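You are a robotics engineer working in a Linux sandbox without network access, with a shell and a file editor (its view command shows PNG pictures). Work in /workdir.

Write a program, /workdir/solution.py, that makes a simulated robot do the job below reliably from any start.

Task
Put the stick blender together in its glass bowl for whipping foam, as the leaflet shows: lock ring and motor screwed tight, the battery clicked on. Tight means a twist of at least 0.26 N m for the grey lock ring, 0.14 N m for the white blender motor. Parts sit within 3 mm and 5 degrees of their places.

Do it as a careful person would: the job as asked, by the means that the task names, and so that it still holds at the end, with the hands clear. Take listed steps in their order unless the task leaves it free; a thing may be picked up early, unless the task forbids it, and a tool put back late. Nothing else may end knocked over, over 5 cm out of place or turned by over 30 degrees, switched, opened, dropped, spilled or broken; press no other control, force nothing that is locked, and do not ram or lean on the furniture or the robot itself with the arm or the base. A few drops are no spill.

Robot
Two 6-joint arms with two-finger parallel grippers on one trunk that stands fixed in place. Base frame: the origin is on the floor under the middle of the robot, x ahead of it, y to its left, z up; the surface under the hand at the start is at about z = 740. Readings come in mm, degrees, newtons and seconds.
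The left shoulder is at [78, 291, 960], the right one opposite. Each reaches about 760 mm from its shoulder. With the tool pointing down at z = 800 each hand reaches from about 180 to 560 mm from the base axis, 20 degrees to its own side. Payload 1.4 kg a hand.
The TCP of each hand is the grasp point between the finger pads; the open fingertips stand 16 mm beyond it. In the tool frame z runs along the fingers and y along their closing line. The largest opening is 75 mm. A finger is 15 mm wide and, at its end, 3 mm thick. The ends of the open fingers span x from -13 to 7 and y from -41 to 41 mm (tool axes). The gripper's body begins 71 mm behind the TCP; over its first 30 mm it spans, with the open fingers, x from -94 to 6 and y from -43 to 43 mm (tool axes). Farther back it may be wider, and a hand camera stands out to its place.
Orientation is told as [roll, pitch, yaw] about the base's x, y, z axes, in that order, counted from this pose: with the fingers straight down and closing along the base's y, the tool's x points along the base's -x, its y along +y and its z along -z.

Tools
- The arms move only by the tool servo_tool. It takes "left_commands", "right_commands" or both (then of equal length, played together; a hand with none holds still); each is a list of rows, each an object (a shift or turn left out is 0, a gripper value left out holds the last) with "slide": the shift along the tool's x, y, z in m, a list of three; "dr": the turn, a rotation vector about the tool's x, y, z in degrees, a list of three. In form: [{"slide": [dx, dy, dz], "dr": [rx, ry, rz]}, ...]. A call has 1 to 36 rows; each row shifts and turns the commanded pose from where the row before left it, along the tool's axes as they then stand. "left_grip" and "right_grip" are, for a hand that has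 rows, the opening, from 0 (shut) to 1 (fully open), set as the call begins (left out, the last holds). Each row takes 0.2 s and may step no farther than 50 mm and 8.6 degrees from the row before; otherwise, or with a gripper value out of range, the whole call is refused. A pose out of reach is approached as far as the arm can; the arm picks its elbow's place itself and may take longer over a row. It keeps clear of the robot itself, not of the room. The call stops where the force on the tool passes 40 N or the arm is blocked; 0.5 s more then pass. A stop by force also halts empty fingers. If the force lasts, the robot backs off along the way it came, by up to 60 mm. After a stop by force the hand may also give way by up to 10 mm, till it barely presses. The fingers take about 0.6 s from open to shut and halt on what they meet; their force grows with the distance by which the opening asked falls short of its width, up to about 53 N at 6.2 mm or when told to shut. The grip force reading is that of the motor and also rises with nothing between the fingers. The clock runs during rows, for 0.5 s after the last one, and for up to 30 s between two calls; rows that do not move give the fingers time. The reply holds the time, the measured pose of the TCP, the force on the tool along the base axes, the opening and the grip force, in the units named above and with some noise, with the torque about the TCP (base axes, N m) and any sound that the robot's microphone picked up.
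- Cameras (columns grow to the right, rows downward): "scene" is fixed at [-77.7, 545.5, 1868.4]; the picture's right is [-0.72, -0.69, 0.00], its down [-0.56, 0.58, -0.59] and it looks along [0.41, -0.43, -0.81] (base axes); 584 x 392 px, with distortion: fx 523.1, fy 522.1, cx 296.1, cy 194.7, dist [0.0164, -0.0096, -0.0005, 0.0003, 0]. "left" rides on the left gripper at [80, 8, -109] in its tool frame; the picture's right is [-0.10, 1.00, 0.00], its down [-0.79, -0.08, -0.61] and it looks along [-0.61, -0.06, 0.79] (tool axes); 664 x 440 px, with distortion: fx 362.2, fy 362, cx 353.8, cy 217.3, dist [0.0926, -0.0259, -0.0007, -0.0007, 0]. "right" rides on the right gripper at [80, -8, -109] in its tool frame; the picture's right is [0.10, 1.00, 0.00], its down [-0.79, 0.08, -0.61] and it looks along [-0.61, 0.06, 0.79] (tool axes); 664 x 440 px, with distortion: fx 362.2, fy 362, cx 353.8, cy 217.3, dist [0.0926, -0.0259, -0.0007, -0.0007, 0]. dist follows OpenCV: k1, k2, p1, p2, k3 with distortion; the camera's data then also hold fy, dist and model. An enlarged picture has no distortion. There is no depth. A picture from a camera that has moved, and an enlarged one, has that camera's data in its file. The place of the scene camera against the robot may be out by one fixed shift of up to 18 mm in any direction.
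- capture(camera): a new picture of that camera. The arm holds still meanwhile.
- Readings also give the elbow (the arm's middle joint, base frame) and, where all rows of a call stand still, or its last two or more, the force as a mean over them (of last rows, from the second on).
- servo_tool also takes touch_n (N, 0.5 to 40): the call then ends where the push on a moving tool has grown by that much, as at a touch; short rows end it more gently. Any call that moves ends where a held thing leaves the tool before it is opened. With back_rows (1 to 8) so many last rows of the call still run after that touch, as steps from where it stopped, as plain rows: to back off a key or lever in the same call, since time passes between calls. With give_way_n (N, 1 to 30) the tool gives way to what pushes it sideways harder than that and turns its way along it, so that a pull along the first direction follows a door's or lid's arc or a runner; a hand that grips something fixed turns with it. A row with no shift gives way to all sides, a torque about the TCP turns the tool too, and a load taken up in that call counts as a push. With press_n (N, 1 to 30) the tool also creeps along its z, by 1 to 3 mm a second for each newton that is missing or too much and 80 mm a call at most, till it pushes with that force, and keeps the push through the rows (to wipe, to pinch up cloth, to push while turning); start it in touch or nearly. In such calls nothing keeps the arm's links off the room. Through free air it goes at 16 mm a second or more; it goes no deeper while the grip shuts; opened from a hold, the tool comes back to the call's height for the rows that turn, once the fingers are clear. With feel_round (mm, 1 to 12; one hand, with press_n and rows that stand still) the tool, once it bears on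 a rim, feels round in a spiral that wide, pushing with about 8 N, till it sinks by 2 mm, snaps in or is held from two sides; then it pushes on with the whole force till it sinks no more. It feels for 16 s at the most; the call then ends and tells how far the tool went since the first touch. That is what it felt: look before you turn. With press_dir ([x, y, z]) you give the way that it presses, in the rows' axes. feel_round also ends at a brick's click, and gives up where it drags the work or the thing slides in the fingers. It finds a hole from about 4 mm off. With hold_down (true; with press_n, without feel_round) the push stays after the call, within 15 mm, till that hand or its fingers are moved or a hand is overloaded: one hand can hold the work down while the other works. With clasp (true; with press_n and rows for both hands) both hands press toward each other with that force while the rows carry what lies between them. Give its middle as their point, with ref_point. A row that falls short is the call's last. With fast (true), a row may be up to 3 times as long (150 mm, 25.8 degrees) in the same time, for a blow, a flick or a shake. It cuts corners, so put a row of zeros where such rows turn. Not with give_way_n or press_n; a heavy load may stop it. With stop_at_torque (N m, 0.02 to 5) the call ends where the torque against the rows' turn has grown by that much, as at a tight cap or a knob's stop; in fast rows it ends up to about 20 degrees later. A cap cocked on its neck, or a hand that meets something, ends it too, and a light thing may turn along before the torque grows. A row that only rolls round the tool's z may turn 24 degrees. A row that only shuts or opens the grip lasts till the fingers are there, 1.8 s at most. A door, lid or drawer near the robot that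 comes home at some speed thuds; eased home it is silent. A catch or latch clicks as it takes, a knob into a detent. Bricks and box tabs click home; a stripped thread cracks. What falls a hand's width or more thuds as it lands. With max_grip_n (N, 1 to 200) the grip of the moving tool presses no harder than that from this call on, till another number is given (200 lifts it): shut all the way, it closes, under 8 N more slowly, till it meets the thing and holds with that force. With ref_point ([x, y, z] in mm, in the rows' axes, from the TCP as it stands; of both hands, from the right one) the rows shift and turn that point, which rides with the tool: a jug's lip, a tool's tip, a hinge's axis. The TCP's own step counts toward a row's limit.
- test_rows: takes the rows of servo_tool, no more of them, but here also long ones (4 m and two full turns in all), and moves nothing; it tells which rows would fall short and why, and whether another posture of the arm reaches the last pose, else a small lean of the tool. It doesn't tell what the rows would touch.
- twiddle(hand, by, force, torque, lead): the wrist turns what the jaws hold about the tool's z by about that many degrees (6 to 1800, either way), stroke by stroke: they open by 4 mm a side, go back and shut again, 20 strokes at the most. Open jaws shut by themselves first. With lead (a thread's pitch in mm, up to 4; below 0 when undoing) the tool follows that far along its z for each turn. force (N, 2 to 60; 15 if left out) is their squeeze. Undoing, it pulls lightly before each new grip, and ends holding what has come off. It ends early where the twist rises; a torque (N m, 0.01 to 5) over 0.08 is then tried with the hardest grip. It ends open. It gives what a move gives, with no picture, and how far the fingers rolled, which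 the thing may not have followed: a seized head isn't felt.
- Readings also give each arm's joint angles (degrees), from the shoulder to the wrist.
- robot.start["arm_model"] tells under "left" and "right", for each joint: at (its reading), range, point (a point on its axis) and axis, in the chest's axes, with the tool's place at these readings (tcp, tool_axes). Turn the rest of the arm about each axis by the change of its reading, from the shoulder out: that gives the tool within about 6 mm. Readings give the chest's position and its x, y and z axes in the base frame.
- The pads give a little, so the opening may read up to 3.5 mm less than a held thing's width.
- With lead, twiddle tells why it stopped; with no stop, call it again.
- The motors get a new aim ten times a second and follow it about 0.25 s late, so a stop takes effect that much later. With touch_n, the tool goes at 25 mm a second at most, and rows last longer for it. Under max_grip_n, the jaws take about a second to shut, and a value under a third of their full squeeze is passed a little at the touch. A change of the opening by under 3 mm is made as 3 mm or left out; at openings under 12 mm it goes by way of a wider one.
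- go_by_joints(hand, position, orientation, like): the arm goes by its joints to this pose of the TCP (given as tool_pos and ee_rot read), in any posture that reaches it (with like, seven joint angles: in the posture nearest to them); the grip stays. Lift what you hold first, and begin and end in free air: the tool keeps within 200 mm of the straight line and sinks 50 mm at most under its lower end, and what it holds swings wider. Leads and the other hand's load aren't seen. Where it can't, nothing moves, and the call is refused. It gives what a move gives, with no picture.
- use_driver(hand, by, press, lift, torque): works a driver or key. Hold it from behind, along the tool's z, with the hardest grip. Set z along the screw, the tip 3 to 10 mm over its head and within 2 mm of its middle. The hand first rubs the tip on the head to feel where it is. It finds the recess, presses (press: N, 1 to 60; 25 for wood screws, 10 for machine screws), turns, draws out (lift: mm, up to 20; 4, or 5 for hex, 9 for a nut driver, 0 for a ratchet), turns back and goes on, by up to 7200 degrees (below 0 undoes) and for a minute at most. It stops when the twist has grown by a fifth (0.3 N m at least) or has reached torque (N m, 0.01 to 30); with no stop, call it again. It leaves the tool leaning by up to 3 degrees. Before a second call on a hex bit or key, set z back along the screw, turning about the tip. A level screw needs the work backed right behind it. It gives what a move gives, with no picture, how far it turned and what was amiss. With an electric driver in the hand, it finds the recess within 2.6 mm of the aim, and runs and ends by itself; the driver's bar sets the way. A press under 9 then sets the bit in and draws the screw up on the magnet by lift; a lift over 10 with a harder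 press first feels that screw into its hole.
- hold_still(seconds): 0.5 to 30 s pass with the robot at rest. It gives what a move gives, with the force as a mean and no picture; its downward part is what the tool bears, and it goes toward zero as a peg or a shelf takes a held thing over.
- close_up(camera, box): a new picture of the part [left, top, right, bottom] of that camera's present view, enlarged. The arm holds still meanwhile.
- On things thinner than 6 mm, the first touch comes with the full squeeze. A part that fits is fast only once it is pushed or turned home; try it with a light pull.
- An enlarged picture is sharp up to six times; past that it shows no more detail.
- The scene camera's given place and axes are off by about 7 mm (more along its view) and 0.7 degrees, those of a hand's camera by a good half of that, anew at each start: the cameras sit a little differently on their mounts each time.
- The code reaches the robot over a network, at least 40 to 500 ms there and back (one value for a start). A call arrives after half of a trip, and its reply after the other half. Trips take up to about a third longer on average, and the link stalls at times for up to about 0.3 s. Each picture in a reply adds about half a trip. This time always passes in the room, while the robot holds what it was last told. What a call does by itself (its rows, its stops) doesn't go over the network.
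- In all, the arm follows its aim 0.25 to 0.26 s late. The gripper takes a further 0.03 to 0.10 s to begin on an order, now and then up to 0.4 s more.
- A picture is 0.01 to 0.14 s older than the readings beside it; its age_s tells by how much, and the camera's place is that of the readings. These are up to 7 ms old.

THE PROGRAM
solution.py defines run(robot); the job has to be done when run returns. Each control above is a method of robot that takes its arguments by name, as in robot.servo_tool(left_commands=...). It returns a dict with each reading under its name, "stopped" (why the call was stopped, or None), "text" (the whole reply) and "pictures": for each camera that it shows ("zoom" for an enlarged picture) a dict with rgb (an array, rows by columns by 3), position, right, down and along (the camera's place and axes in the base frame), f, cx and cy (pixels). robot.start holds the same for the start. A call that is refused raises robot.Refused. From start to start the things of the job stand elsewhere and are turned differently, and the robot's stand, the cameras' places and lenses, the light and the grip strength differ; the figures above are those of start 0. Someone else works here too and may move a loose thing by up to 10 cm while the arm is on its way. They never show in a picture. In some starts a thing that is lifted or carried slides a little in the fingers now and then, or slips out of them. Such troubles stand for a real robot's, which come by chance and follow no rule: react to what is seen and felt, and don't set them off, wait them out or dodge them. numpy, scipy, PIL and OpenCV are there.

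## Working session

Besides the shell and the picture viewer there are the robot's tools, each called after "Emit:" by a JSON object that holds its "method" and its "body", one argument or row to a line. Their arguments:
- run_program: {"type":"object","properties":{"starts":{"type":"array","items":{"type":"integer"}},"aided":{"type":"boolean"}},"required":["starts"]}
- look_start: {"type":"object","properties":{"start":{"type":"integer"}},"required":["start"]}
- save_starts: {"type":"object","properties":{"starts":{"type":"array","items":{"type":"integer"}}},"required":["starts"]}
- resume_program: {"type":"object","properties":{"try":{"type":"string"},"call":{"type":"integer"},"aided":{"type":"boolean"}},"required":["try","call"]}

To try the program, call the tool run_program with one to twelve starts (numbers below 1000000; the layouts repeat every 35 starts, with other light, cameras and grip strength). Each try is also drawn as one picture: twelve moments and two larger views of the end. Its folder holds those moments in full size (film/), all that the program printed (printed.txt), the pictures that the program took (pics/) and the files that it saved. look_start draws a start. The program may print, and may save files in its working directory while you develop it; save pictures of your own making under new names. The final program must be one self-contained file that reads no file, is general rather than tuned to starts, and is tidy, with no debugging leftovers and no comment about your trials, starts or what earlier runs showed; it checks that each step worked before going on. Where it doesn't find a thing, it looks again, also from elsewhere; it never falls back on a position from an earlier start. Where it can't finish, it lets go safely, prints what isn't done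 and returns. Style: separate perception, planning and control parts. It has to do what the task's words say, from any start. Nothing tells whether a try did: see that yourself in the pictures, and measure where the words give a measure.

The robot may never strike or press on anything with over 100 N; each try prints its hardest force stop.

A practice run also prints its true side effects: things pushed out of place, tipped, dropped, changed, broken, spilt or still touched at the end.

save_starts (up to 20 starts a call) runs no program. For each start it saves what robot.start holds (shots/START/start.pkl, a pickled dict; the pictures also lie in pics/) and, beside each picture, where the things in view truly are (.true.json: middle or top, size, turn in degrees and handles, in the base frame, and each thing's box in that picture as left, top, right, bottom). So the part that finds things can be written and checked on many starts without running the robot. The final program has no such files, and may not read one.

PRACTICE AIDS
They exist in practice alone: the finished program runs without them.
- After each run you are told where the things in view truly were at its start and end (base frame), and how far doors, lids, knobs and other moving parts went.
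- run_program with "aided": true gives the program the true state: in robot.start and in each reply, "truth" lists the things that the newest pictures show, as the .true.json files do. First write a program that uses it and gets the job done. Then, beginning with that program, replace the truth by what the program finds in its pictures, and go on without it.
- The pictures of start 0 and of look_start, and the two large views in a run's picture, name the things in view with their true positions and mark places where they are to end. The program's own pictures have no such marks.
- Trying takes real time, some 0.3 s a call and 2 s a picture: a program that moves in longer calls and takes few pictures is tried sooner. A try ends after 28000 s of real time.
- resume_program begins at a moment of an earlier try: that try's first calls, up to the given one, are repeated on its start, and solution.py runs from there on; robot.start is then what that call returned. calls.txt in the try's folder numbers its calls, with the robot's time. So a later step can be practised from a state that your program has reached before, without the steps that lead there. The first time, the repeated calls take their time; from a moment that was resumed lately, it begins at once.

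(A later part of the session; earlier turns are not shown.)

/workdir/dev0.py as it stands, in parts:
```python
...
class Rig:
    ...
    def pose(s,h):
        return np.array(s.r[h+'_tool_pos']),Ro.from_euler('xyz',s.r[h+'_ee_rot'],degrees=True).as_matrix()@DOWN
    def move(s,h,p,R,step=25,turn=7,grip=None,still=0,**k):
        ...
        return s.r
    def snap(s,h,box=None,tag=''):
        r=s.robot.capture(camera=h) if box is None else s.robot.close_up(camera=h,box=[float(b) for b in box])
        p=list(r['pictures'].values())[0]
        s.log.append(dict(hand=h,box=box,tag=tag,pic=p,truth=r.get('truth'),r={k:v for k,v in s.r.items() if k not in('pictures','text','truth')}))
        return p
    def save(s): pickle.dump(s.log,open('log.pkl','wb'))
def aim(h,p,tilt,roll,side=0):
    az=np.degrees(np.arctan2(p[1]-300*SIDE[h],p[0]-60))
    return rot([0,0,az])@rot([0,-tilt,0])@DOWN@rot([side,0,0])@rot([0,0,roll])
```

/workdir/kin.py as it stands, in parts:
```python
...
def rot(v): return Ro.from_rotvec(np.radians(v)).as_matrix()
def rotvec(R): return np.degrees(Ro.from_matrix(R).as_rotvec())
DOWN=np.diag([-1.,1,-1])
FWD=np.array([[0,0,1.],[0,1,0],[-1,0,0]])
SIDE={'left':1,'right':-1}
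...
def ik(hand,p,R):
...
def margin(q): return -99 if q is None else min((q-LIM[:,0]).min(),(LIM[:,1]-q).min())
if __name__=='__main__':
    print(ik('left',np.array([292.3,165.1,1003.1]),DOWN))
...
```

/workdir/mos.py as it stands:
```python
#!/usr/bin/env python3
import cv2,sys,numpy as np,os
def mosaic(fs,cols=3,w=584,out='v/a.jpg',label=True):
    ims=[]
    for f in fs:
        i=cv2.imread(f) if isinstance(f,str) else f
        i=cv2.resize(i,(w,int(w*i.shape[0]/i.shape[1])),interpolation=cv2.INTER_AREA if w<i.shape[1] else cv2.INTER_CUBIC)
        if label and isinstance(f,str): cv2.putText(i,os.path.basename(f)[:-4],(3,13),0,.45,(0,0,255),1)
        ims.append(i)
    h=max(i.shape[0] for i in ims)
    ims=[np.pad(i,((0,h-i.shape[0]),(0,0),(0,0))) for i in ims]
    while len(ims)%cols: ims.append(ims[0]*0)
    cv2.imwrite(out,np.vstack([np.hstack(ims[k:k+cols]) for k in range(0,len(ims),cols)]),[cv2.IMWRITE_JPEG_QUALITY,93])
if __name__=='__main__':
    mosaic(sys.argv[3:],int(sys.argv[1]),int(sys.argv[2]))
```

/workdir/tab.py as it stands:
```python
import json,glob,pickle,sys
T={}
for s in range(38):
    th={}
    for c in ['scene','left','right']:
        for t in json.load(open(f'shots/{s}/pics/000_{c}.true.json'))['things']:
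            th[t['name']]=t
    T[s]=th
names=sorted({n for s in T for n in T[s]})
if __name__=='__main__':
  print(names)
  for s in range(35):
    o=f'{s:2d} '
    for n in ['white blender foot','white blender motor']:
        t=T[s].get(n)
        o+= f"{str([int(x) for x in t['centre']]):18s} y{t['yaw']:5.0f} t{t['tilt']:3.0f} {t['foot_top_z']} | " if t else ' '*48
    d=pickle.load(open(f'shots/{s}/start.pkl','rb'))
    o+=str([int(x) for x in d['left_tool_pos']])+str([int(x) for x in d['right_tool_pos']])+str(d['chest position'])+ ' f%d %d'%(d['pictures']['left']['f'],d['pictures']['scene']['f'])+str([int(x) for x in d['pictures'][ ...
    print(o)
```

View /workdir/v/a.jpg

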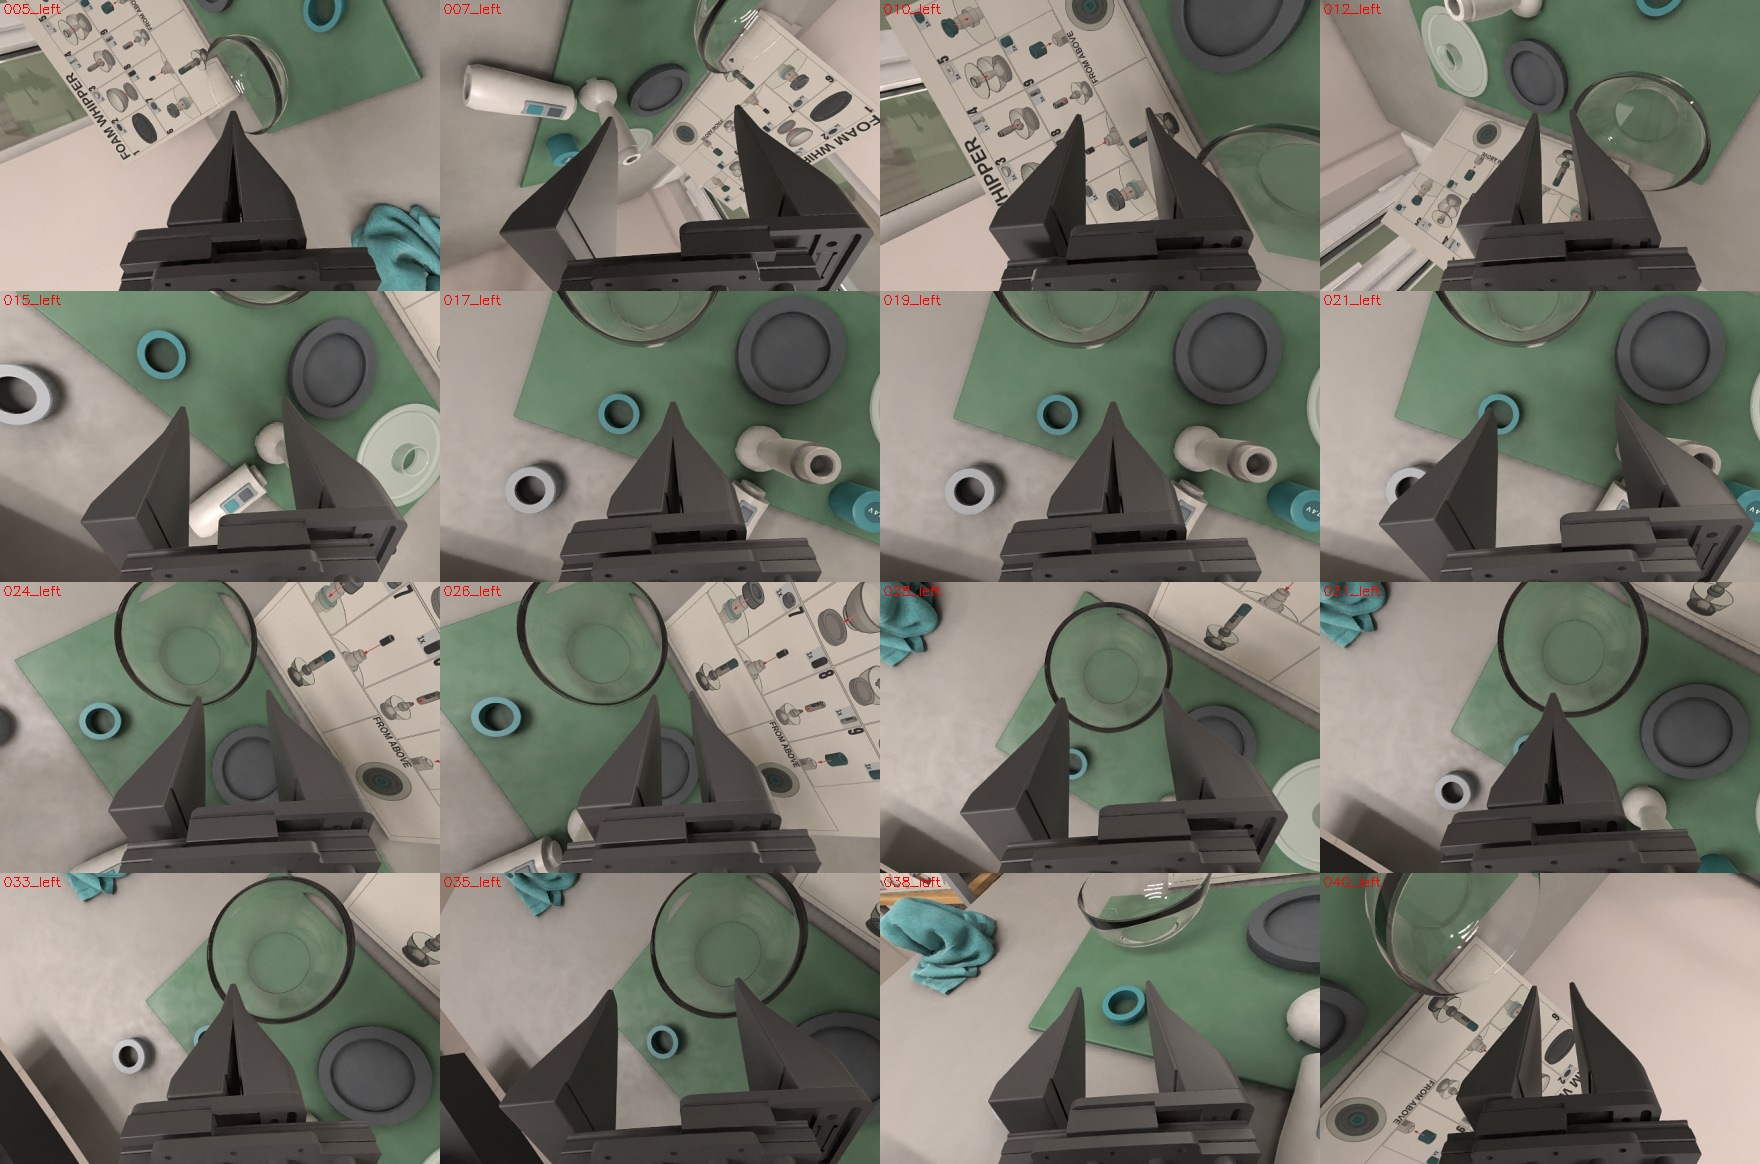

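```bash
cd /workdir
cat > vis0.py <<'E'
import numpy as np, cv2
from kin import *
def unit(v): return v/np.maximum(np.linalg.norm(v,axis=-1,keepdims=True),1e-12)
class View:
    def __init__(s,p):
        s.rgb=np.asarray(p['rgb']); s.pos=np.array(p['position'],float)
        u,_,vt=np.linalg.svd(np.array([p['right'],p['down'],p['along']],float).T); s.R=u@vt
        s.f=np.array([p['f'],p.get('fy',p['f'])]); s.c=np.array([p['cx'],p['cy']])
        if p.get('dist') is not None:
            K=np.array([[s.f[0],0,s.c[0]],[0,s.f[1],s.c[1]],[0,0,1]])
            m=cv2.initUndistortRectifyMap(K,np.array(p['dist'],float),None,K,s.rgb.shape[1::-1],cv2.CV_32FC1)
            s.valid=cv2.erode(cv2.remap(np.ones(s.rgb.shape[:2],np.uint8),*m,cv2.INTER_NEAREST),np.ones((5,5)),borderValue=0)
            s.rgb=cv2.remap(s.rgb,*m,cv2.INTER_CUBIC,borderMode=cv2.BORDER_REPLICATE)
        else: s.valid=cv2.erode(np.ones(s.rgb.shape[:2],np.uint8),np.ones((5,5)),borderValue=0)
        g=cv2.GaussianBlur(np.log(s.rgb.astype(np.float32)+30),(0,0),.8)
        s.gx=cv2.Scharr(g,-1,1,0)/32; s.gy=cv2.Scharr(g,-1,0,1)/32
        s.pos0,s.R0=s.pos.copy(),s.R.copy()
    def project(s,X):
        d=(X-s.pos)@s.R
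        return d[...,:2]/np.maximum(d[...,2:],1)*s.f+s.c
    def ray(s,uv):
        uv=np.asarray(uv,float); return unit(np.concatenate([(uv-s.c)/s.f,np.ones(uv.shape[:-1]+(1,))],-1)@s.R.T)
    def at(s,im,uv):
        uv=np.asarray(uv,np.float32)
        return cv2.remap(im,uv.reshape(len(uv),-1,2),None,cv2.INTER_LINEAR).reshape(uv.shape[:-1]+im.shape[2:])
    def edges(s,X,T,reach):
        """offset along normal of best edge, gradient g, strength"""
        uv=s.project(X); t=unit(s.project(X+T*.1)-uv); n=t[:,::-1]*[-1,1]
        k=np.arange(-np.ceil(reach)-1,np.ceil(reach)+1.1,.5)
        P=uv[:,None]+k[None,:,None]*n[:,None]
        G=sum(s.at(s.gx,P+o*t[:,None])*n[:,None,:1]+s.at(s.gy,P+o*t[:,None])*n[:,None,1:] for o in(-1.5,0,1.5))/3
        G=np.linalg.norm(G,axis=-1)*s.at(s.valid,P)
        pk=(G[:,1:-1]>=G[:,:-2])&(G[:,1:-1]>G[:,2:])&(G[:,:-2]>0)&(G[:,2:]>0)
        st=G[:,1:-1]**2/(G[:,1:-1]**2+.025**2)
        sc=pk*st*np.exp(-(k[1:-1]/reach)**2)
        j=sc.argmax(1); i=np.arange(len(X))
        a,b,c=G[i,j],G[i,j+1],G[i,j+2]
        off=k[j+1]+.25*(a-c)/np.minimum(a-2*b+c,-1e-9)*pk[i,j]
        d=(X-s.pos)@s.R; nf=n*s.f
        g=np.c_[nf,-(nf*d[:,:2]).sum(1)/d[:,2]]/d[:,2:]@s.R.T
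        return off,g,st[i,j]*pk[i,j]*s.at(s.valid,uv)*(d[:,2]>10)
def frame(a):
    u=unit(np.cross(a,[1,0,0] if abs(a[0])<.8 else [0,1,0])); return u,np.cross(a,u)
class Solid:
    def __init__(s,prof,base,axis=(0,0,1.),clear=False):
        s.prof=prof; s.base=np.array(base,float); s.axis=unit(np.array(axis,float)); s.clear=clear
    def hides(s,X,C):
        if s.clear: return np.zeros(len(X),bool)
        o=X-s.base; d=C-X; oz=(o@s.axis)[:,None]; dz=(d@s.axis)[:,None]
        A=(d*d).sum(1)[:,None]-dz*dz; B=(o*d).sum(1)[:,None]-oz*dz; Cc=(o*o).sum(1)[:,None]-oz*oz
        r0,z0=s.prof[:-1].T; dr,h=np.diff(s.prof,axis=0).T; h=np.where(abs(h)<1e-2,1e-2,h)
        m=r0+dr/h*(oz-z0); k=dr/h*dz
        a,b,c=A-k*k,B-m*k,Cc-m*m; D=b*b-a*c; q=np.sqrt(np.maximum(D,0)); hit=False
        for t in((-b-q)/a,(-b+q)/a):
            w=(oz+t*dz-z0)/h; hit=hit|((D>0)&(t>0)&(t<1)&(w>=0)&(w<=1))
        return hit.any(1)
    def outline(s,C,step=2.):
        P=s.prof; e=np.diff(P,axis=0); N=unit(e[:,::-1]*[1,-1])
        c=C-s.base; cz=c@s.axis; u=c-cz*s.axis; cr=np.linalg.norm(u)+1e-9; u/=cr; v=np.cross(s.axis,u)
        out=[]
        for i in range(1,len(P)-1):
            r,z=P[i]
            if r<1: continue
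            ph=np.linspace(0,2*np.pi,max(12,int(2*np.pi*r/step)),endpoint=False)
            f0,f1=[n[0]*(cr*np.cos(ph)-r)+n[1]*(cz-z)>0 for n in N[i-1:i+1]]
            ph=ph[(f0|f1|s.clear) if N[i-1]@N[i]<.87 else f0^f1]
            n=unit(N[i-1]+N[i]); o=np.ones(len(ph))
            out.append(np.c_[ph,r*o,z*o,n[0]*o,n[1]*o,0*o,i*o])
        for i,n in enumerate(N):
            if abs(n[0])<1e-3: continue
            k=(P[i,0]-n[1]*(cz-P[i,1])/n[0])/cr
            if abs(k)>=1 or (n[0]<0 and not s.clear): continue
            m=max(1,int(np.linalg.norm(e[i])/step*cr/np.linalg.norm(c)+.5)); w=(np.arange(m)+.5)/m; o=np.ones(m)
            for sg in(-1,1): out.append(np.c_[sg*np.arccos(k)*o,P[i]+w[:,None]*e[i],n[0]*o,n[1]*o,o,i+w])
        ph,r,z,nr,nz,side,idx=np.vstack(out).T[:,:,None]
        rad=np.cos(ph)*u+np.sin(ph)*v
        X=s.base+r*rad+z*s.axis; T=np.where(side>0,nr*s.axis-nz*rad,np.cross(s.axis,rad))
        ok=~s.hides(X+.15*(nr*rad+nz*s.axis),C)
        return X[ok],T[ok],rad[ok],idx[ok,0]
class Board:
    clear=True
    def __init__(s,c,yaw): s.base=np.array([c[0],c[1],748.]); s.R=rot([0,0,yaw])
    def hides(s,X,C): return np.zeros(len(X),bool)
    def outline(s,C,step=2.):
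        K=np.array([[-300,-145,0],[300,-145,0],[300,145,0],[-300,145,0.]])@s.R.T+s.base; Xs=[];Ts=[]
        for a,b in zip(K,np.roll(K,-1,0)):
            t=unit(b-a); n=np.cross(t,[0,0,1]); X=np.linspace(a+t*8,b-t*8,int(np.linalg.norm(b-a)/step/2))
            if (C-a)@n>0: X=X-[0,0,7]
            else: X=X-[0,0,.7]
            Xs.append(X);Ts.append(X*0+t)
        X=np.vstack(Xs); return X,np.vstack(Ts),X*0,X[:,0]*0
PROF={
'stand':[(0,0),(63,0),(63,16),(46,16),(46,8),(0,8)],
'bowl':[(0,0),(42,0),(42,6),(58,17),(70,33),(79,53),(83.3,73),(80.5,73)],
'foot':[(0,20),(27,6),(27,0),(29,0),(29,10),(27.5,17),(24,24),(19,30),(13,34),(12.7,36),(16.5,62),(16.7,120),(13.5,120),(13.5,132),(8.7,132),(8.7,118),(0,118)],
'lid':[(22,6),(87,6),(87,9),(25,9),(25,28),(22,28),(22,6)],
'bush':[(17.3,1),(17.3,0),(21.5,0),(21.5,14),(24.5,14),(24.5,18),(17.3,18),(17.3,1)],
'ring':[(17.7,17.5),(17.7,17),(26,17),(26,0),(29.5,0),(29.5,18.5),(28,20),(17.7,20),(17.7,17.5)],
'coupling':[(0,0),(8,0),(8,24),(0,24)],
'motor':[(0,12),(14,12),(14,0),(21,0),(24.3,14),(23.3,55),(24.3,85),(23.5,100),(15,100),(15,108),(0,108)],
'battery':[(0,8),(15.5,8),(15.5,0),(23.5,0),(23.5,39),(12,41.5),(0,42)]}
PROF={k:np.array(v,float) for k,v in PROF.items()}
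def short(n):
    for k in('stand','bowl','foot','lid','bush','ring','coupling','motor','battery','board'):
        if k in n: return k
def finger_mask(v,tp,tR,w,grow=14):
    m=np.zeros(v.valid.shape,np.uint8)
    for sg in(-1,1):
        P=np.array([[4,0,17],[-4,0,17],[4,4,17],[9,0,-58],[9,24,-58],[-90,0,-58],[-90,8,-58],[-30,26,-58]],float); P[:,1]=sg*(P[:,1]+w/2)
        cv2.fillConvexPoly(m,cv2.convexHull(v.project(tp+P@tR.T).astype(np.int32)),1)
    P=np.array([[x,y,-62] for x in(12,-90) for y in(-70,70)],float)
    cv2.fillConvexPoly(m,cv2.convexHull(v.project(tp+P@tR.T).astype(np.int32)),1)
    return cv2.dilate(m,np.ones((2*grow+1,)*2,np.uint8))
def draw(v,objs,scale=1,step=2):
    im=cv2.resize((v.rgb[...,::-1]*(.6+.4*v.valid[...,None])).astype(np.uint8),None,fx=scale,fy=scale,interpolation=cv2.INTER_CUBIC)
    for o in objs:
        X=o.outline(v.pos,step)[0]; X=X[(X-v.pos)@v.R[:,2]>10]
        for p in (v.project(X)+.5)*scale-.5:
            if 0<=p[0]<im.shape[1]-1 and 0<=p[1]<im.shape[0]-1: im[int(round(p[1])),int(round(p[0]))]=(0,0,255)
    return im
E
cat > cal1.py <<'E'
import pickle,sys
from vis0 import *
from mos import mosaic
from tab import T
np.set_printoptions(precision=1,suppress=True,linewidth=200,sign=' ')
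def objs_of(s):
    O={}
    for n,t in T[s].items():
        k=short(n)
        if k=='board': O[k]=Board(t['centre'],t['yaw'])
        elif k and t['tilt']==0 and k not in('foot',): O[k]=Solid(PROF[k],t['centre'][:2]+[t['foot_top_z'][0]],clear=k in('bowl','lid'))
    return O
def fitcam(v,O,reaches=(25,20,15,12,9,7,5,4,3,2,2)):
    for reach in reaches:
        L=[o.outline(v.pos,4) for o in O]; X=np.vstack([l[0] for l in L]);Tn=np.vstack([l[1] for l in L])
        ok=(v.at(v.valid,v.project(X))>0)&((X-v.pos)@v.R[:,2]>30); X=X[ok];Tn=Tn[ok]
        if len(X)<50: return 0,None
        off,g,w=v.edges(X,Tn,reach)
        J=-np.c_[g,np.cross(X-v.pos,g)*np.pi/180]; d=np.zeros(6)
        for it in range(5):
            W=w/(1+((off-J@d)/(reach/3))**2)**2
            H=J.T@(J*W[:,None]); d=np.linalg.solve(H+np.diag([.01]*3+[.1]*3)*reach**2,J.T@(W*off))
        v.pos=v.pos+d[:3]; v.R=rot(d[3:])@v.R
    return W.sum()/len(W),H
if __name__=='__main__':
  for run in sys.argv[1:]:
    s=int(run.split('start')[1]); O=objs_of(s%35); res=[];ims=[]
    rng=np.random.default_rng(0)
    for e in pickle.load(open(run+'/log.pkl','rb')):
        v=View(e['pic']); h=e['hand']; r=e['r']
        tp=np.array(r[h+'_tool_pos']); tR=Ro.from_euler('xyz',r[h+'_ee_rot'],degrees=True).as_matrix()@DOWN
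        v.valid&=1-finger_mask(v,tp,tR,r[h+'_gripper_width'])
        best=(0,None,v.pos,v.R)
        for k in range(10):
            Q=rot(rng.normal(size=3)*2.5*(k>0)); v.R=Q@v.R0; v.pos=tp+Q@(v.pos0-tp)+rng.normal(size=3)*5*(k>0)
            sc,H=fitcam(v,list(O.values()))
            if sc>best[0]: best=sc,H,v.pos,v.R
        sc,H,v.pos,v.R=best
        if H is None: continue
        Q=v.R@v.R0.T; dp=v.pos+Q@(tp-v.pos0)-tp; sd=np.sqrt(np.diag(np.linalg.inv(H+1e-6*np.eye(6))))
        res.append(dict(h=h,q=r[h+'_joint angles'],tp=tp,tR=tR,dp=dp,dr=rotvec(Q),sc=sc,sd=sd,pos=v.pos,R=v.R,e=e))
        ims.append(draw(v,O.values()))
    pickle.dump(res,open(run+'/cal.pkl','wb'))
    mosaic(ims[:6],3,600)
E
time python3 cal1.py runs/006_start4 && python3 -c "
import pickle,numpy as np
np.set_printoptions(precision=1,suppress=True,linewidth=200,sign=' ')
for r in pickle.load(open('runs/006_start4/cal.pkl','rb'))[::2]: print(r['h'][0],np.delete(r['q'],2).astype(int),r['dp'],r['dr'],'tool',r['dp']@r['tR'],r['dr']@r['tR'],'%.2f %.1f'%(r['sc'],r['sd'][:3].max()))
"
```

```text
l [-16 -16 131  27  52  46] [  1.8  -1.  -10.4] [ 0.6  4.2 -0.4] tool [ 0.4  6.8  8.1] [-3.6  1.8 -1.3] 0.46 0.8
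l [ 11  28  96   4  65  74] [  2.5   3.6 -13.6] [ 2.8  4.2 -0.7] tool [-5.1 11.1  7.4] [-5.   0.7 -0.2] 0.43 0.9
l [ 40  11 113  33 110 -88] [ 6.6  6.4  3.3] [ 5.3  6.1 -2.4] tool [ 9.4  2.2  0.7] [ 6.8 -0.6  4.9] 0.13 0.7
l [  41   12  117   26  118 -116] [ 3.4  5.7 -6.4] [ 4.7  2.3 -1.2] tool [ 1.1 -4.8  7.8] [ 3.5 -0.3  4. ] 0.43 0.5
l [ 36  58  27  81 128 -76] [ -4.    9.8 -22.3] [ 7.1  7.1 -1.3] tool [ -4.7 -15.4  18.8] [ 6.3  2.6  7.5] 0.45 0.9
l [  28   28   82   56  119 -116] [ 8.8 -7.  18.3] [ 1.3 -2.8 -2.5] tool [ 12.   10.7 -14.2] [-1.9  3.   1.8] 0.20 1.6
l [ 31  48  50  83 126 -94] [ 6.4  3.2  1. ] [ 3.1  3.2 -1.6] tool [ 5.9  3.2  2.6] [ 2.7  0.9  3.8] 0.46 0.7
l [  60   32  141   -9  162 -110] [ 2.2  5.3  5.8] [ 6.8  5.3  1.2] tool [ 6.5 -4.4  2.4] [ 3.4 -2.2  7.7] 0.26 0.7
l [ 44  22 139 -11 166 -63] [ 6.4 -0.4  0.5] [ 4.8  2.2 -0.2] tool [-2.9  3.6  4.5] [-0.6  1.4  5.1] 0.31 0.9
l [ 34 -41 143  45 139 -98] [  4.4   1.6 -10.8] [ 4.1  2.5 -1. ] tool [-6.  -2.8  9.7] [ 1.5  0.9  4.6] 0.47 1.6
l [  61   33  119   49  164   44] [ 10.1   2.5   7.7] [ 6.   1.4 -0.1] tool [-7.   7.9  7.6] [-2.5  0.4  5.6] 0.48 0.8
l [  25   17   79   63  131    1] [ 3.4  3.3 -0.2] [ 3.9  4.4 -0.8] tool [-1.6  2.8  3.5] [-1.4  3.3  4.8] 0.42 1.1
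l [ 35   4 103  29 159 -62] [-1.9 -5.7 -2.2] [ 4.9  2.8 -0.2] tool [-4.  -2.3 -4.4] [-0.6  1.6  5.3] 0.41 2.0
l [  46    9  109   67  131    3] [ 7.7  5.5  6. ] [ 4.9  2.2 -1.4] tool [-1.2 11.1  1.6] [-2.1  2.9  4.2] 0.45 1.2
l [  48   41   79   80  127   66] [ 4.   3.9  9.6] [ 4.9  2.9 -0.8] tool [-7.5  7.3 -3.6] [-4.4  0.5  3.7] 0.32 1.0
r [ 27  31  58  76  79  43] [-4.2  0.1 -2.2] [-1.  -0.   1.6] tool [ 4.1 -1.6  1.7] [ 0.9  0.1 -1.6] 0.42 0.5
r [ 55  22  76  57 114 -15] [-0.3 -5.7 -4.3] [-2.3 -0.   0.9] tool [ 6.5 -0.2  3.1] [ 0.5  1.3 -2. ] 0.41 0.9
r [ 26  13  71  69  79 -46] [-4.9 -2.6 -1.7] [-1.5 -0.3  1. ] tool [ 4.   4.2 -0.9] [ 0.1  1.1 -1.4] 0.44 1.0
r [  53   -6  121   32  114 -117] [ 2.  -3.5 -3.6] [-2.1 -0.3  1.1] tool [ 0.7  4.1  3.4] [-0.9  0.2 -2.2] 0.41 0.5
r [  53   -5  119   33  114 -117] [ 2.3 -3.8 -3.7] [-2.  -0.3  1.1] tool [ 1.   4.4  3.7] [-0.8  0.2 -2.2] 0.43 0.5
r [  43    7   86   67  108 -111] [-0.3 -1.6 -2.9] [-1.5  0.2  1.6] tool [-0.6  2.1  2.6] [-0.7  0.1 -2.1] 0.49 0.8
r [  35   27   59   75  105    2] [-4.1 -3.1 -4. ] [-1.6  0.6  1.2] tool [ 6.1  0.2  2.2] [ 0.6  0.9 -1.8] 0.40 0.7
r [  23    2   98   35  102   74] [ 0.5  1.9 -3.7] [-1.6  1.4  1.3] tool [ 2.6 -1.   3.1] [ 1.5  0.6 -1.9] 0.48 2.0
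r [  40   22   75   40  122  117] [ 1.6  0.7 -3. ] [-1.9  1.4  1.4] tool [ 0.9 -1.3  3.1] [ 1.3 -0.1 -2.5] 0.45 1.7
r [  39   22   76   39  121  117] [ 0.7  2.2 -3.3] [-2.   1.4  1.6] tool [ 2.3 -2.1  2.5] [ 1.2 -0.  -2.6] 0.44 1.4
r [  41   21   90   11  122  116] [ 0.5  2.1 -5.7] [-2.9  1.   1.2] tool [ 1.5 -5.   3.2] [ 1.2 -0.4 -3.1] 0.44 1.7
r [  31   19  108    4   97   75] [ 7.4  4.2 -3.8] [-0.7 -0.  -2.9] tool [ 0.1  3.1  8.8] [ 1.2 -2.3  1.4] 0.30 1.2
r [  49    9  108   25  120    8] [-2.7 -3.7 -6.8] [-2.4 -0.1  0.7] tool [ 7.8 -0.1  2.6] [ 1.   0.6 -2.2] 0.34 0.8
r [ 11  17 134 -47  77 106] [ 3.7  2.7 -3. ] [-2.   1.   0.1] tool [ 0.2 -2.   5.1] [ 1.6 -0.8 -1.4] 0.41 1.6
r [  4  14 123 -10  52 114] [ 0.4  0.4 -1.4] [-1.  -0.2  0.4] tool [-0.7 -0.6  1.1] [ 0.4 -0.5 -0.9] 0.49 0.8
real	0m46.906s
user	0m47.248s
sys	0m0.248s
```

View /workdir/v/a.jpg

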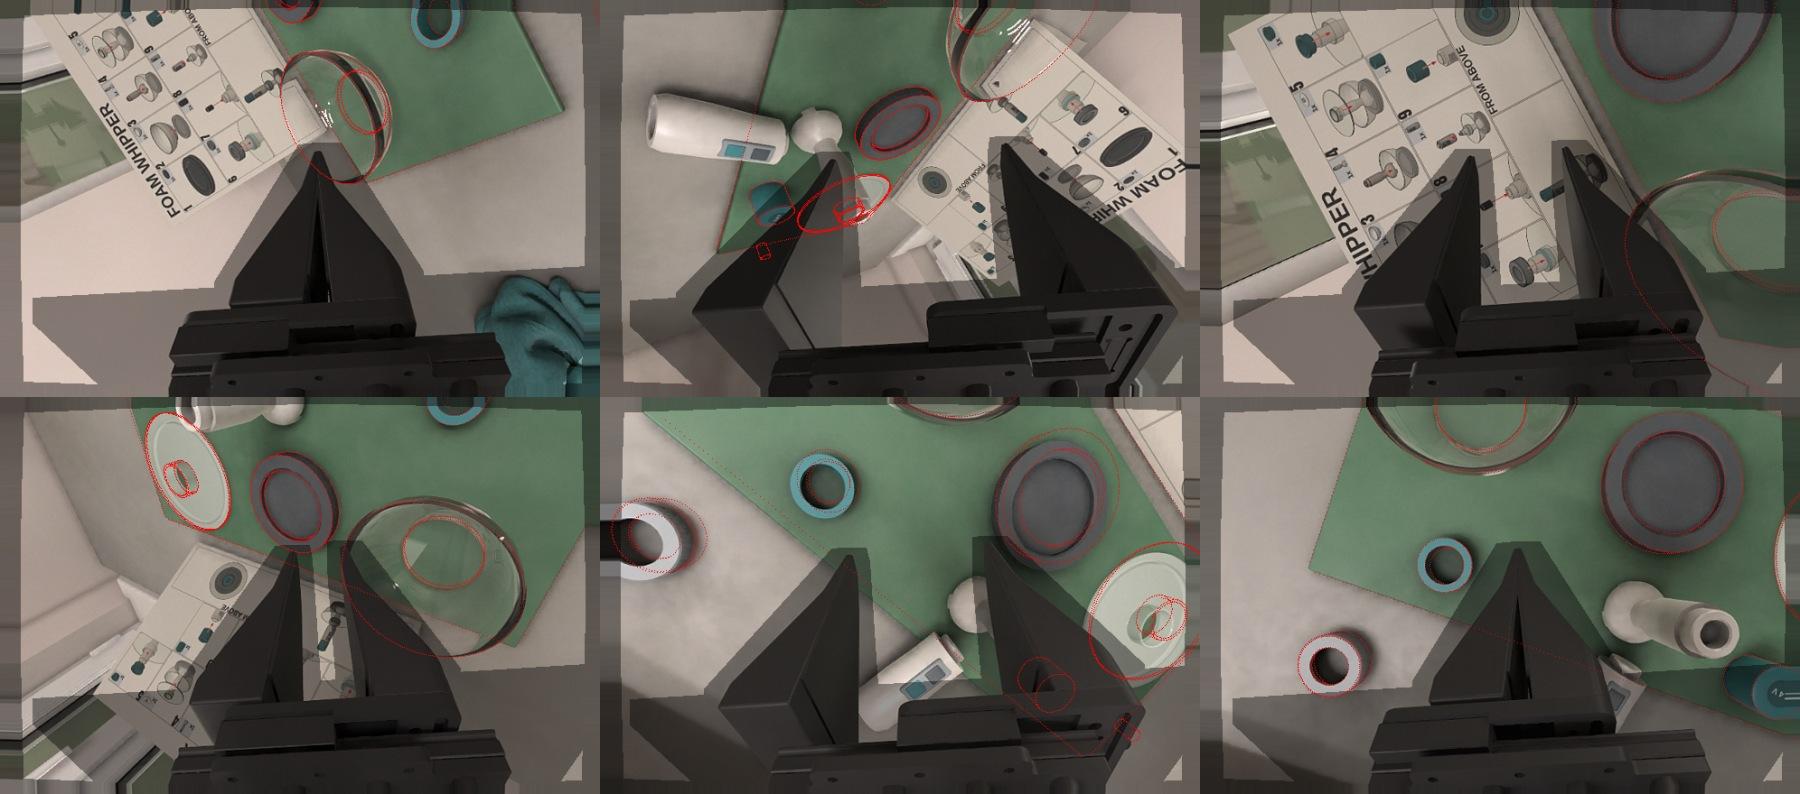

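```bash
cd /workdir && (python3 cal1.py runs/006_start18 & python3 cal1.py runs/006_start21; wait) && cat > cal2.py <<'E'
import pickle,sys
from vis0 import *
from scipy.optimize import least_squares
np.set_printoptions(precision=1,suppress=True,linewidth=200,sign=' ')
AX=np.array([[0,0,1],[0,1,0],[0,1,0],[0,1,0],[0,0,1],[1,0,0.]])
LINK=np.array([[20,0,0],[0,0,264],[245,0,60],[74,0,0],[0,0,0],[166.3,0,-44]])
def fk(h,q):
    p=np.array([60,300*SIDE[h],960.]);R=np.eye(3);P=[];A=[]
    for a,l,x in zip(AX,LINK,q-np.array([0,0,90,0,0,0])):
        P.append(p);A.append(R@a);R=R@rot(a*x);p=p+R@l
    return p,R@FWD,np.array(P),np.array(A)
def grav(h,q):
    p,R,P,A=fk(h,q)
    ms=[(1,1.3,(P[1]+P[2])/2),(2,.9,(P[2]+P[3])/2),(3,.45,P[4]),(4,.38,P[4]),(5,.75,P[4]+R[:,2]*75)]
    return np.array([sum(m*np.cross(c-P[j],[0,0,-9.81e-3])@A[j] for k,m,c in ms if k>=j) for j in range(6)])
if __name__=='__main__':
 for run in sys.argv[1:]:
  res=pickle.load(open(run+'/cal.pkl','rb'))
  for h in SIDE:
    D=[r for r in res if r['h']==h and r['sc']>.39 and r['sd'][:3].max()<1.3]
    for r in D:
        q=np.delete(r['q'],2); s=SIDE[h]; r['qq']=np.array([-s*q[0],q[1],q[2],q[3],s*(q[4]-90),-s*q[5]]); r['tau']=grav(h,r['qq'])
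        v=View(r['e']['pic']); r['cp']=(v.pos0-r['tp'])@r['tR']; r['cR']=r['tR'].T@v.R0
    print(run,h,len(D),'fk err',np.max([np.abs(fk(h,r['qq'])[0]-r['tp']) for r in D],0))
    for mode in range(3):
      def f(x):
        o=[]
        for r in D:
            p,R,_,_=fk(h,r['qq']+x[:6]+x[12:18]*r['tau']*(mode>0)+x[18:24]*np.tanh(r['tau']*10)*(mode>1))
            Q=r['R']@(R@rot(x[9:12])@r['cR']).T
            c=p+R@(r['cp']+x[6:9]); far=c+r['R'][:,2]*250
            o+=[r['pos']+Q@(far-c)-far,rotvec(Q)*4]
        return np.concatenate(o+[x[:6]/5,x[6:9]/4,x[9:12]/.4,x[12:]/1])
      s=least_squares(f,np.zeros(24),loss='soft_l1'); e=s.fun[:6*len(D)].reshape(-1,6)
      print('  off',s.x[:6],'cam',s.x[6:9],s.x[9:12],'sag',(s.x[13:18]).round(2).tolist(),'play',s.x[21:24],'rms',e[:,:3].std(0),(e[:,3:].std(0)/4).round(2).tolist())
E
python3 cal2.py runs/006_start{4,18,21}
```

```text
runs/006_start4 left 17 fk err [ 0.3  0.4  0.6]
  off [ 0.   1.9 -3.   5.1  1.5  1.7] cam [-0.3 -0.9  5.2] [-0.2  0.1  0. ] sag [0.0, 0.0, 0.0, 0.0, 0.0] play [ 0.  0.  0.] rms [ 4.8  3.7  4.9] [0.73, 1.05, 0.29]
  off [ 0.4  3.1 -3.   4.9  0.9  2.1] cam [-0.3 -0.5  5. ] [-0.4  0.1  0. ] sag [-0.11, -0.08, 0.98, -1.4, 0.0] play [ 0.  0.  0.] rms [ 3.9  3.7  5.3] [0.77, 1.1, 0.22]
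  off [ 0.4  3.2 -3.2  4.9  0.9  2.2] cam [-0.  -0.3  4.5] [-0.5  0.   0. ] sag [-0.13, -0.01, 0.32, -0.87, 0.0] play [ 0.4 -0.2  0. ] rms [ 3.8  3.7  5.3] [0.75, 1.08, 0.23]
runs/006_start4 right 15 fk err [ 0.4  0.5  0.6]
  off [ 0.  -0.   0.4  0.5 -0.5 -1.7] cam [ 1.9  1.9  1.9] [ 0.1  0.2 -0.1] sag [0.0, 0.0, 0.0, 0.0, 0.0] play [ 0.  0.  0.] rms [ 1.   1.6  1.3] [0.17, 0.22, 0.24]
  off [ 0.   0.6 -0.1  0.3 -0.4 -1.7] cam [ 2.2  2.3  0.9] [ 0.1  0.3 -0.1] sag [-0.06, 0.06, 0.12, 0.27, 0.0] play [ 0.  0.  0.] rms [ 1.1  1.3  1.2] [0.14, 0.24, 0.21]
  off [ 0.   0.6 -0.   0.3 -0.4 -1.7] cam [ 2.2  2.2  1. ] [ 0.1  0.3 -0.1] sag [-0.06, 0.06, 0.14, -0.05, 0.0] play [ 0.   0.1  0. ] rms [ 1.1  1.3  1.2] [0.14, 0.24, 0.2]
runs/006_start18 left 15 fk err [ 0.4  0.7  0.4]
  off [ 0.2  0.2 -0.2  1.9  0.5  0.1] cam [ 2.5  3.3  7.4] [ 0.2  0.  -0.1] sag [0.0, 0.0, 0.0, 0.0, 0.0] play [ 0.  0.  0.] rms [ 3.   5.8  4.3] [1.24, 0.85, 0.47]
  off [-0.1 -0.   2.4  2.1  0.8 -0.3] cam [ 2.6  3.   9.8] [ 0.1 -0.1 -0.1] sag [0.05, -0.66, 1.93, 0.03, 0.0] play [ 0.  0.  0.] rms [ 2.3  4.5  4.2] [0.91, 0.78, 0.46]
  off [-0.1  0.1  2.3  2.1  0.9 -0.3] cam [ 2.9  3.   9.7] [ 0.1  0.  -0.1] sag [0.04, -0.67, 1.56, -0.17, -0.0] play [ 0.2  0.2  0. ] rms [ 2.2  4.6  4.3] [0.91, 0.77, 0.46]
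runs/006_start18 right 19 fk err [ 0.6  0.6  0.4]
  off [-0.9  0.7 -0.7  1.6  1.1 -1. ] cam [ 5.   1.4 -5.6] [ 0.5 -0.2 -0. ] sag [0.0, 0.0, 0.0, 0.0, 0.0] play [ 0.  0.  0.] rms [ 1.8  1.4  2.3] [0.25, 0.4, 0.17]
  off [-0.9 -0.3 -1.6  1.5  1.1 -0.9] cam [ 4.8  1.  -3.5] [ 0.5 -0.  -0. ] sag [0.08, 0.14, 0.69, 0.52, 0.0] play [ 0.  0.  0.] rms [ 1.3  1.3  1.9] [0.29, 0.33, 0.17]
  off [-0.9 -0.3 -1.8  1.4  1.1 -0.9] cam [ 4.9  0.9 -3.3] [ 0.4  0.  -0. ] sag [0.08, 0.21, 0.52, -0.86, -0.0] play [ 0.3  0.4  0. ] rms [ 1.2  1.1  2. ] [0.28, 0.3, 0.17]
runs/006_start21 left 18 fk err [ 0.3  0.6  0.5]
  off [ 0.6  0.6 -0.3  0.8 -1.1  2.1] cam [ 5.2 -0.7  2.6] [-0.7 -0.2  0. ] sag [0.0, 0.0, 0.0, 0.0, 0.0] play [ 0.  0.  0.] rms [ 2.6  1.6  2.4] [0.32, 0.41, 0.35]
  off [ 0.7  0.5 -0.2  0.8 -1.3  2.1] cam [ 5.1 -0.6  2.4] [-0.7 -0.2  0. ] sag [0.01, -0.04, 0.33, -0.47, 0.0] play [ 0.  0.  0.] rms [ 2.5  1.7  2.4] [0.3, 0.41, 0.34]
  off [ 0.7  0.6 -0.3  0.8 -1.3  2.1] cam [ 5.2 -0.5  2.3] [-0.7 -0.2  0. ] sag [0.01, -0.03, 0.12, -0.18, 0.0] play [ 0.1 -0.1  0. ] rms [ 2.5  1.7  2.4] [0.28, 0.41, 0.34]
runs/006_start21 right 12 fk err [ 0.5  0.5  0.5]
  off [-0.8  1.8 -2.1  3.7 -0.1  1.3] cam [ 6.7  0.4 -1.3] [-0.1 -0.1 -0. ] sag [0.0, 0.0, 0.0, 0.0, 0.0] play [ 0.  0.  0.] rms [ 2.7  2.3  3.4] [0.51, 0.53, 0.16]
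  off [-0.9  3.3 -6.5  4.   0.   1.2] cam [ 6.2 -0.6  0.2] [-0.2 -0.1  0. ] sag [-0.16, 0.72, 0.65, 0.26, 0.0] play [ 0.  0.  0.] rms [ 1.1  1.6  1.5] [0.53, 0.4, 0.16]
  off [-0.9  3.2 -6.3  4.   0.   1.2] cam [ 6.2 -0.6  0.4] [-0.2 -0.1  0. ] sag [-0.15, 0.69, 0.63, -0.06, 0.0] play [ 0.   0.1  0. ] rms [ 1.2  1.6  1.5] [0.54, 0.39, 0.16]
```

```bash
cd /workdir && python3 - <<'E'
s=open('kin.py').read()
s=s.replace("if __name__","""AX=np.array([[0,0,1],[0,1,0],[0,1,0],[0,1,0],[0,0,1],[1,0,0.]])
LINK=np.array([[20,0,0],[0,0,264],[245,0,60],[74,0,0],[0,0,0],[166.3,0,-44]])
def fk(h,q):
    p=np.array([60,300*SIDE[h],960.]);R=np.eye(3);P=[];A=[]
    for a,l,x in zip(AX,LINK,q-np.array([0,0,90,0,0,0])):
        P.append(p);A.append(R@a);R=R@rot(a*x);p=p+R@l
    return p,R@FWD,np.array(P),np.array(A)
if __name__""")
open('kin.py','w').write(s)
s=open('dev0.py').read()
s=s.replace("    def snap","""    def path(s,h,poses,grip=None,still=0,**k):
        p0,R0=s.cmd[h]; rows=[]
        for p,R in poses:
            rows.append({'slide':(R0.T@(p-p0)/1000).tolist(),'dr':rotvec(R0.T@R).tolist()}); p0,R0=p,R
        rows+=[{'slide':[0,0,0]}]*still
        if grip is not None: k[h+'_grip']=grip/75
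        for i in range(0,len(rows),36):
            s.r=s.robot.servo_tool(**{h+'_commands':rows[i:i+36]},**k)
            if s.r['stopped']:
                print('stopped',s.r['stopped']); s.cmd[h]=s.pose(h); return s.r
        s.cmd[h]=p0,R0
        if np.linalg.norm(s.pose(h)[0]-p0)>15: print('off',s.pose(h)[0]-p0,s.r['text'][-300:]); s.cmd[h]=s.pose(h)
        return s.r
    def go(s,h,p,R,**k):
        a,b=ik(h,*s.cmd[h]),ik(h,np.array(p,float),R)
        for n in range(2,100):
            P=[fk(h,q)[:2] for q in np.linspace(a,b,n)]
            if all(np.linalg.norm(x[0]-y[0])<40 and np.linalg.norm(rotvec(x[1].T@y[1]))<8.4 for x,y in zip(P,P[1:])): break
        return s.path(h,P[1:],**k)
    def zoom(s,cam,X,rad,tag=''):
        p=s.robot.start['pictures'][cam]; R=np.array([p['right'],p['down'],p['along']]).T; c=p['position']
        if cam!='scene':
            r=s.robot.start; t0=np.array(r[cam+'_tool_pos']); R0=Ro.from_euler('xyz',r[cam+'_ee_rot'],degrees=True).as_matrix()@DOWN
            t,Rt=s.pose(cam); c=t+Rt@R0.T@(c-t0); R=Rt@R0.T@R
        d=(np.array(X)-c)@R; H,W=p['rgb'].shape[:2]
        u,v=p['cx']+p['f']*d[0]/d[2],p['cy']+p['f']*d[1]/d[2]; b=np.clip(p['f']*rad/d[2],H/12,H/2); a=b*W/H
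        u,v=np.clip(u,a,W-a),np.clip(v,b,H-b)
        return s.snap(cam,[u-a,v-b,u+a,v+b],tag)
    def snap""")
open('dev0.py','w').write(s)
E
cat > mk0.sh <<'E'
sed '/^if __name__/,$d' kin.py > solution.py; cat dev0.py - >> solution.py
E
sh mk0.sh <<'E'
def run(robot):
    g=Rig(robot); rng=np.random.default_rng(2)
    for h in SIDE:
        p=np.array([250,480*SIDE[h],980.]); g.go(h,p,aim(h,p,0,0))
    if robot.start['pictures']['scene']['position'][2]<1100:
        p=np.array([300,330,980.])
        for roll,w in((0,75),(90,75),(-90,75),(-90,0),(-90,40)):
            g.go('left',p,DOWN@rot([0,0,roll]),grip=w,still=3); a,R=g.pose('left')
            g.zoom('scene',a+R@[-20,0,-130],170); g.zoom('scene',a+R@[-20,0,-35],62)
        p=np.array([250,480,980.]); g.go('left',p,aim('left',p,0,0))
    for h in SIDE:
        for w in (75,45,15):
            g.move(h,*g.cmd[h],grip=w,still=5); g.snap(h,tag='f'); g.snap(h,[190,100,520,320],tag='f')
        n=0
        while n<30:
            p=np.array([rng.uniform(300,570),SIDE[h]*rng.uniform(-80,400),rng.uniform(930,1030)])
            R=aim(h,p,rng.uniform(-10,65),rng.uniform(-110,110),rng.uniform(-25,25))
            cam=p+R@[80,0,-109]; look=R@[-.35,0,.94]
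            if margin(ik(h,p,R))<4 or look[2]>-.2: continue
            hit=cam+look*(748-cam[2])/look[2]
            if not(450<hit[0]<650 and abs(hit[1])<200): continue
            if min(fk(h,q)[0][2] for q in np.linspace(ik(h,*g.cmd[h]),ik(h,p,R),10))<920: continue
            n+=1
            g.go(h,p,R,still=2,grip=0); g.snap(h)
        p=np.array([250,480*SIDE[h],980.]); g.go(h,p,aim(h,p,0,0))
    g.save()
E
```

```text
(no output)
```

Emit:
{"method": "run_program", "body": {
  "starts": [3,4],
  "aided": true
}}

```text
start 3: the program ran to its end; ended at 246 s after 158 calls; force stops 0; side effects: none; picture: runs/007_start3/film.png
truly, at the start (base frame, mm): bowl stand middle [500.0, 48.0, 756.0], turned 2.0 degrees; small glass bowl middle [575.0, 215.0, 784.0], turned -90.0 degrees; white blender foot middle [285.0, -49.0, 806.0], turned 140.0 degrees; clear splash lid middle [575.0, -175.0, 762.0], turned -90.0 degrees; teal shaft bush middle [452.0, 192.0, 757.0], turned -90.0 degrees; black drive coupling middle [433.0, -300.0, 748.0], turned -180.0 degrees; grey lock ring middle [399.0, 311.0, 756.0], turned -91.0 degrees; white blender motor middle [440.0, -75.0, 802.0], turned -90.0 degrees; teal battery pack middle [378.0, -195.0, 768.0], turned 121.0 degrees; green parts board middle [530.0, 20.0, 744.0], turned -90.0 degrees
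truly, at the end (base frame, mm): bowl stand middle [500.0, 48.0, 756.0], turned 2.0 degrees; small glass bowl middle [575.0, 215.0, 784.0], turned -90.0 degrees; white blender foot middle [285.0, -49.0, 806.0], turned 140.0 degrees; clear splash lid middle [575.0, -175.0, 762.0], turned -90.0 degrees; teal shaft bush middle [452.0, 192.0, 757.0], turned -90.0 degrees; black drive coupling middle [433.0, -300.0, 748.0], turned -180.0 degrees; grey lock ring middle [399.0, 311.0, 756.0], turned -91.0 degrees; white blender motor middle [440.0, -75.0, 802.0], turned -90.0 degrees; teal battery pack middle [378.0, -195.0, 768.0], turned 121.0 degrees

start 4: the program ran to its end; ended at 245 s after 142 calls; force stops 0; side effects: none; picture: runs/007_start4/film.png
truly, at the start (base frame, mm): bowl stand middle [573.0, 24.0, 756.0], turned -176.0 degrees; small glass bowl middle [584.0, 215.0, 784.0], turned -94.0 degrees; white blender foot middle [451.0, 14.0, 814.0], turned 124.0 degrees; clear splash lid middle [575.0, -175.0, 762.0], turned -90.0 degrees; teal shaft bush middle [433.0, 195.0, 757.0], turned -90.0 degrees; black drive coupling middle [452.0, -278.0, 760.0], turned 141.0 degrees; grey lock ring middle [309.0, 266.0, 750.0], turned -122.0 degrees; white blender motor middle [352.0, 20.0, 768.0], turned -100.0 degrees; teal battery pack middle [426.0, -116.0, 769.0], turned 83.0 degrees; green parts board middle [530.0, 20.0, 744.0], turned -90.0 degrees
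truly, at the end (base frame, mm): bowl stand middle [573.0, 24.0, 756.0], turned -176.0 degrees; small glass bowl middle [584.0, 215.0, 784.0], turned -94.0 degrees; white blender foot middle [451.0, 14.0, 814.0], turned 124.0 degrees; clear splash lid middle [575.0, -175.0, 762.0], turned -90.0 degrees; teal shaft bush middle [433.0, 195.0, 757.0], turned -90.0 degrees; black drive coupling middle [452.0, -278.0, 760.0], turned 141.0 degrees; grey lock ring middle [309.0, 266.0, 750.0], turned -122.0 degrees; white blender motor middle [352.0, 20.0, 768.0], turned -100.0 degrees; teal battery pack middle [426.0, -116.0, 769.0], turned 83.0 degrees; teal t-shirt middle [511.0, 593.0, 772.0], its own corners (two of the hem, then the upper outer ends) [[515.0, 514.0, 741.0], [507.0, 586.0, 741.0], [609.0, 642.0, 741.0], [434.0, 538.0, 741.0]], the middle of its top edge [534.0, 677.0, 745.0], 20% lying open
```

```bash
cd /workdir; python3 mos.py 3 584 $(ls runs/007_start3/pics/*zoom.png | sed -n '1,6p;8p;11p;13p')
```

```text
(no output)
```

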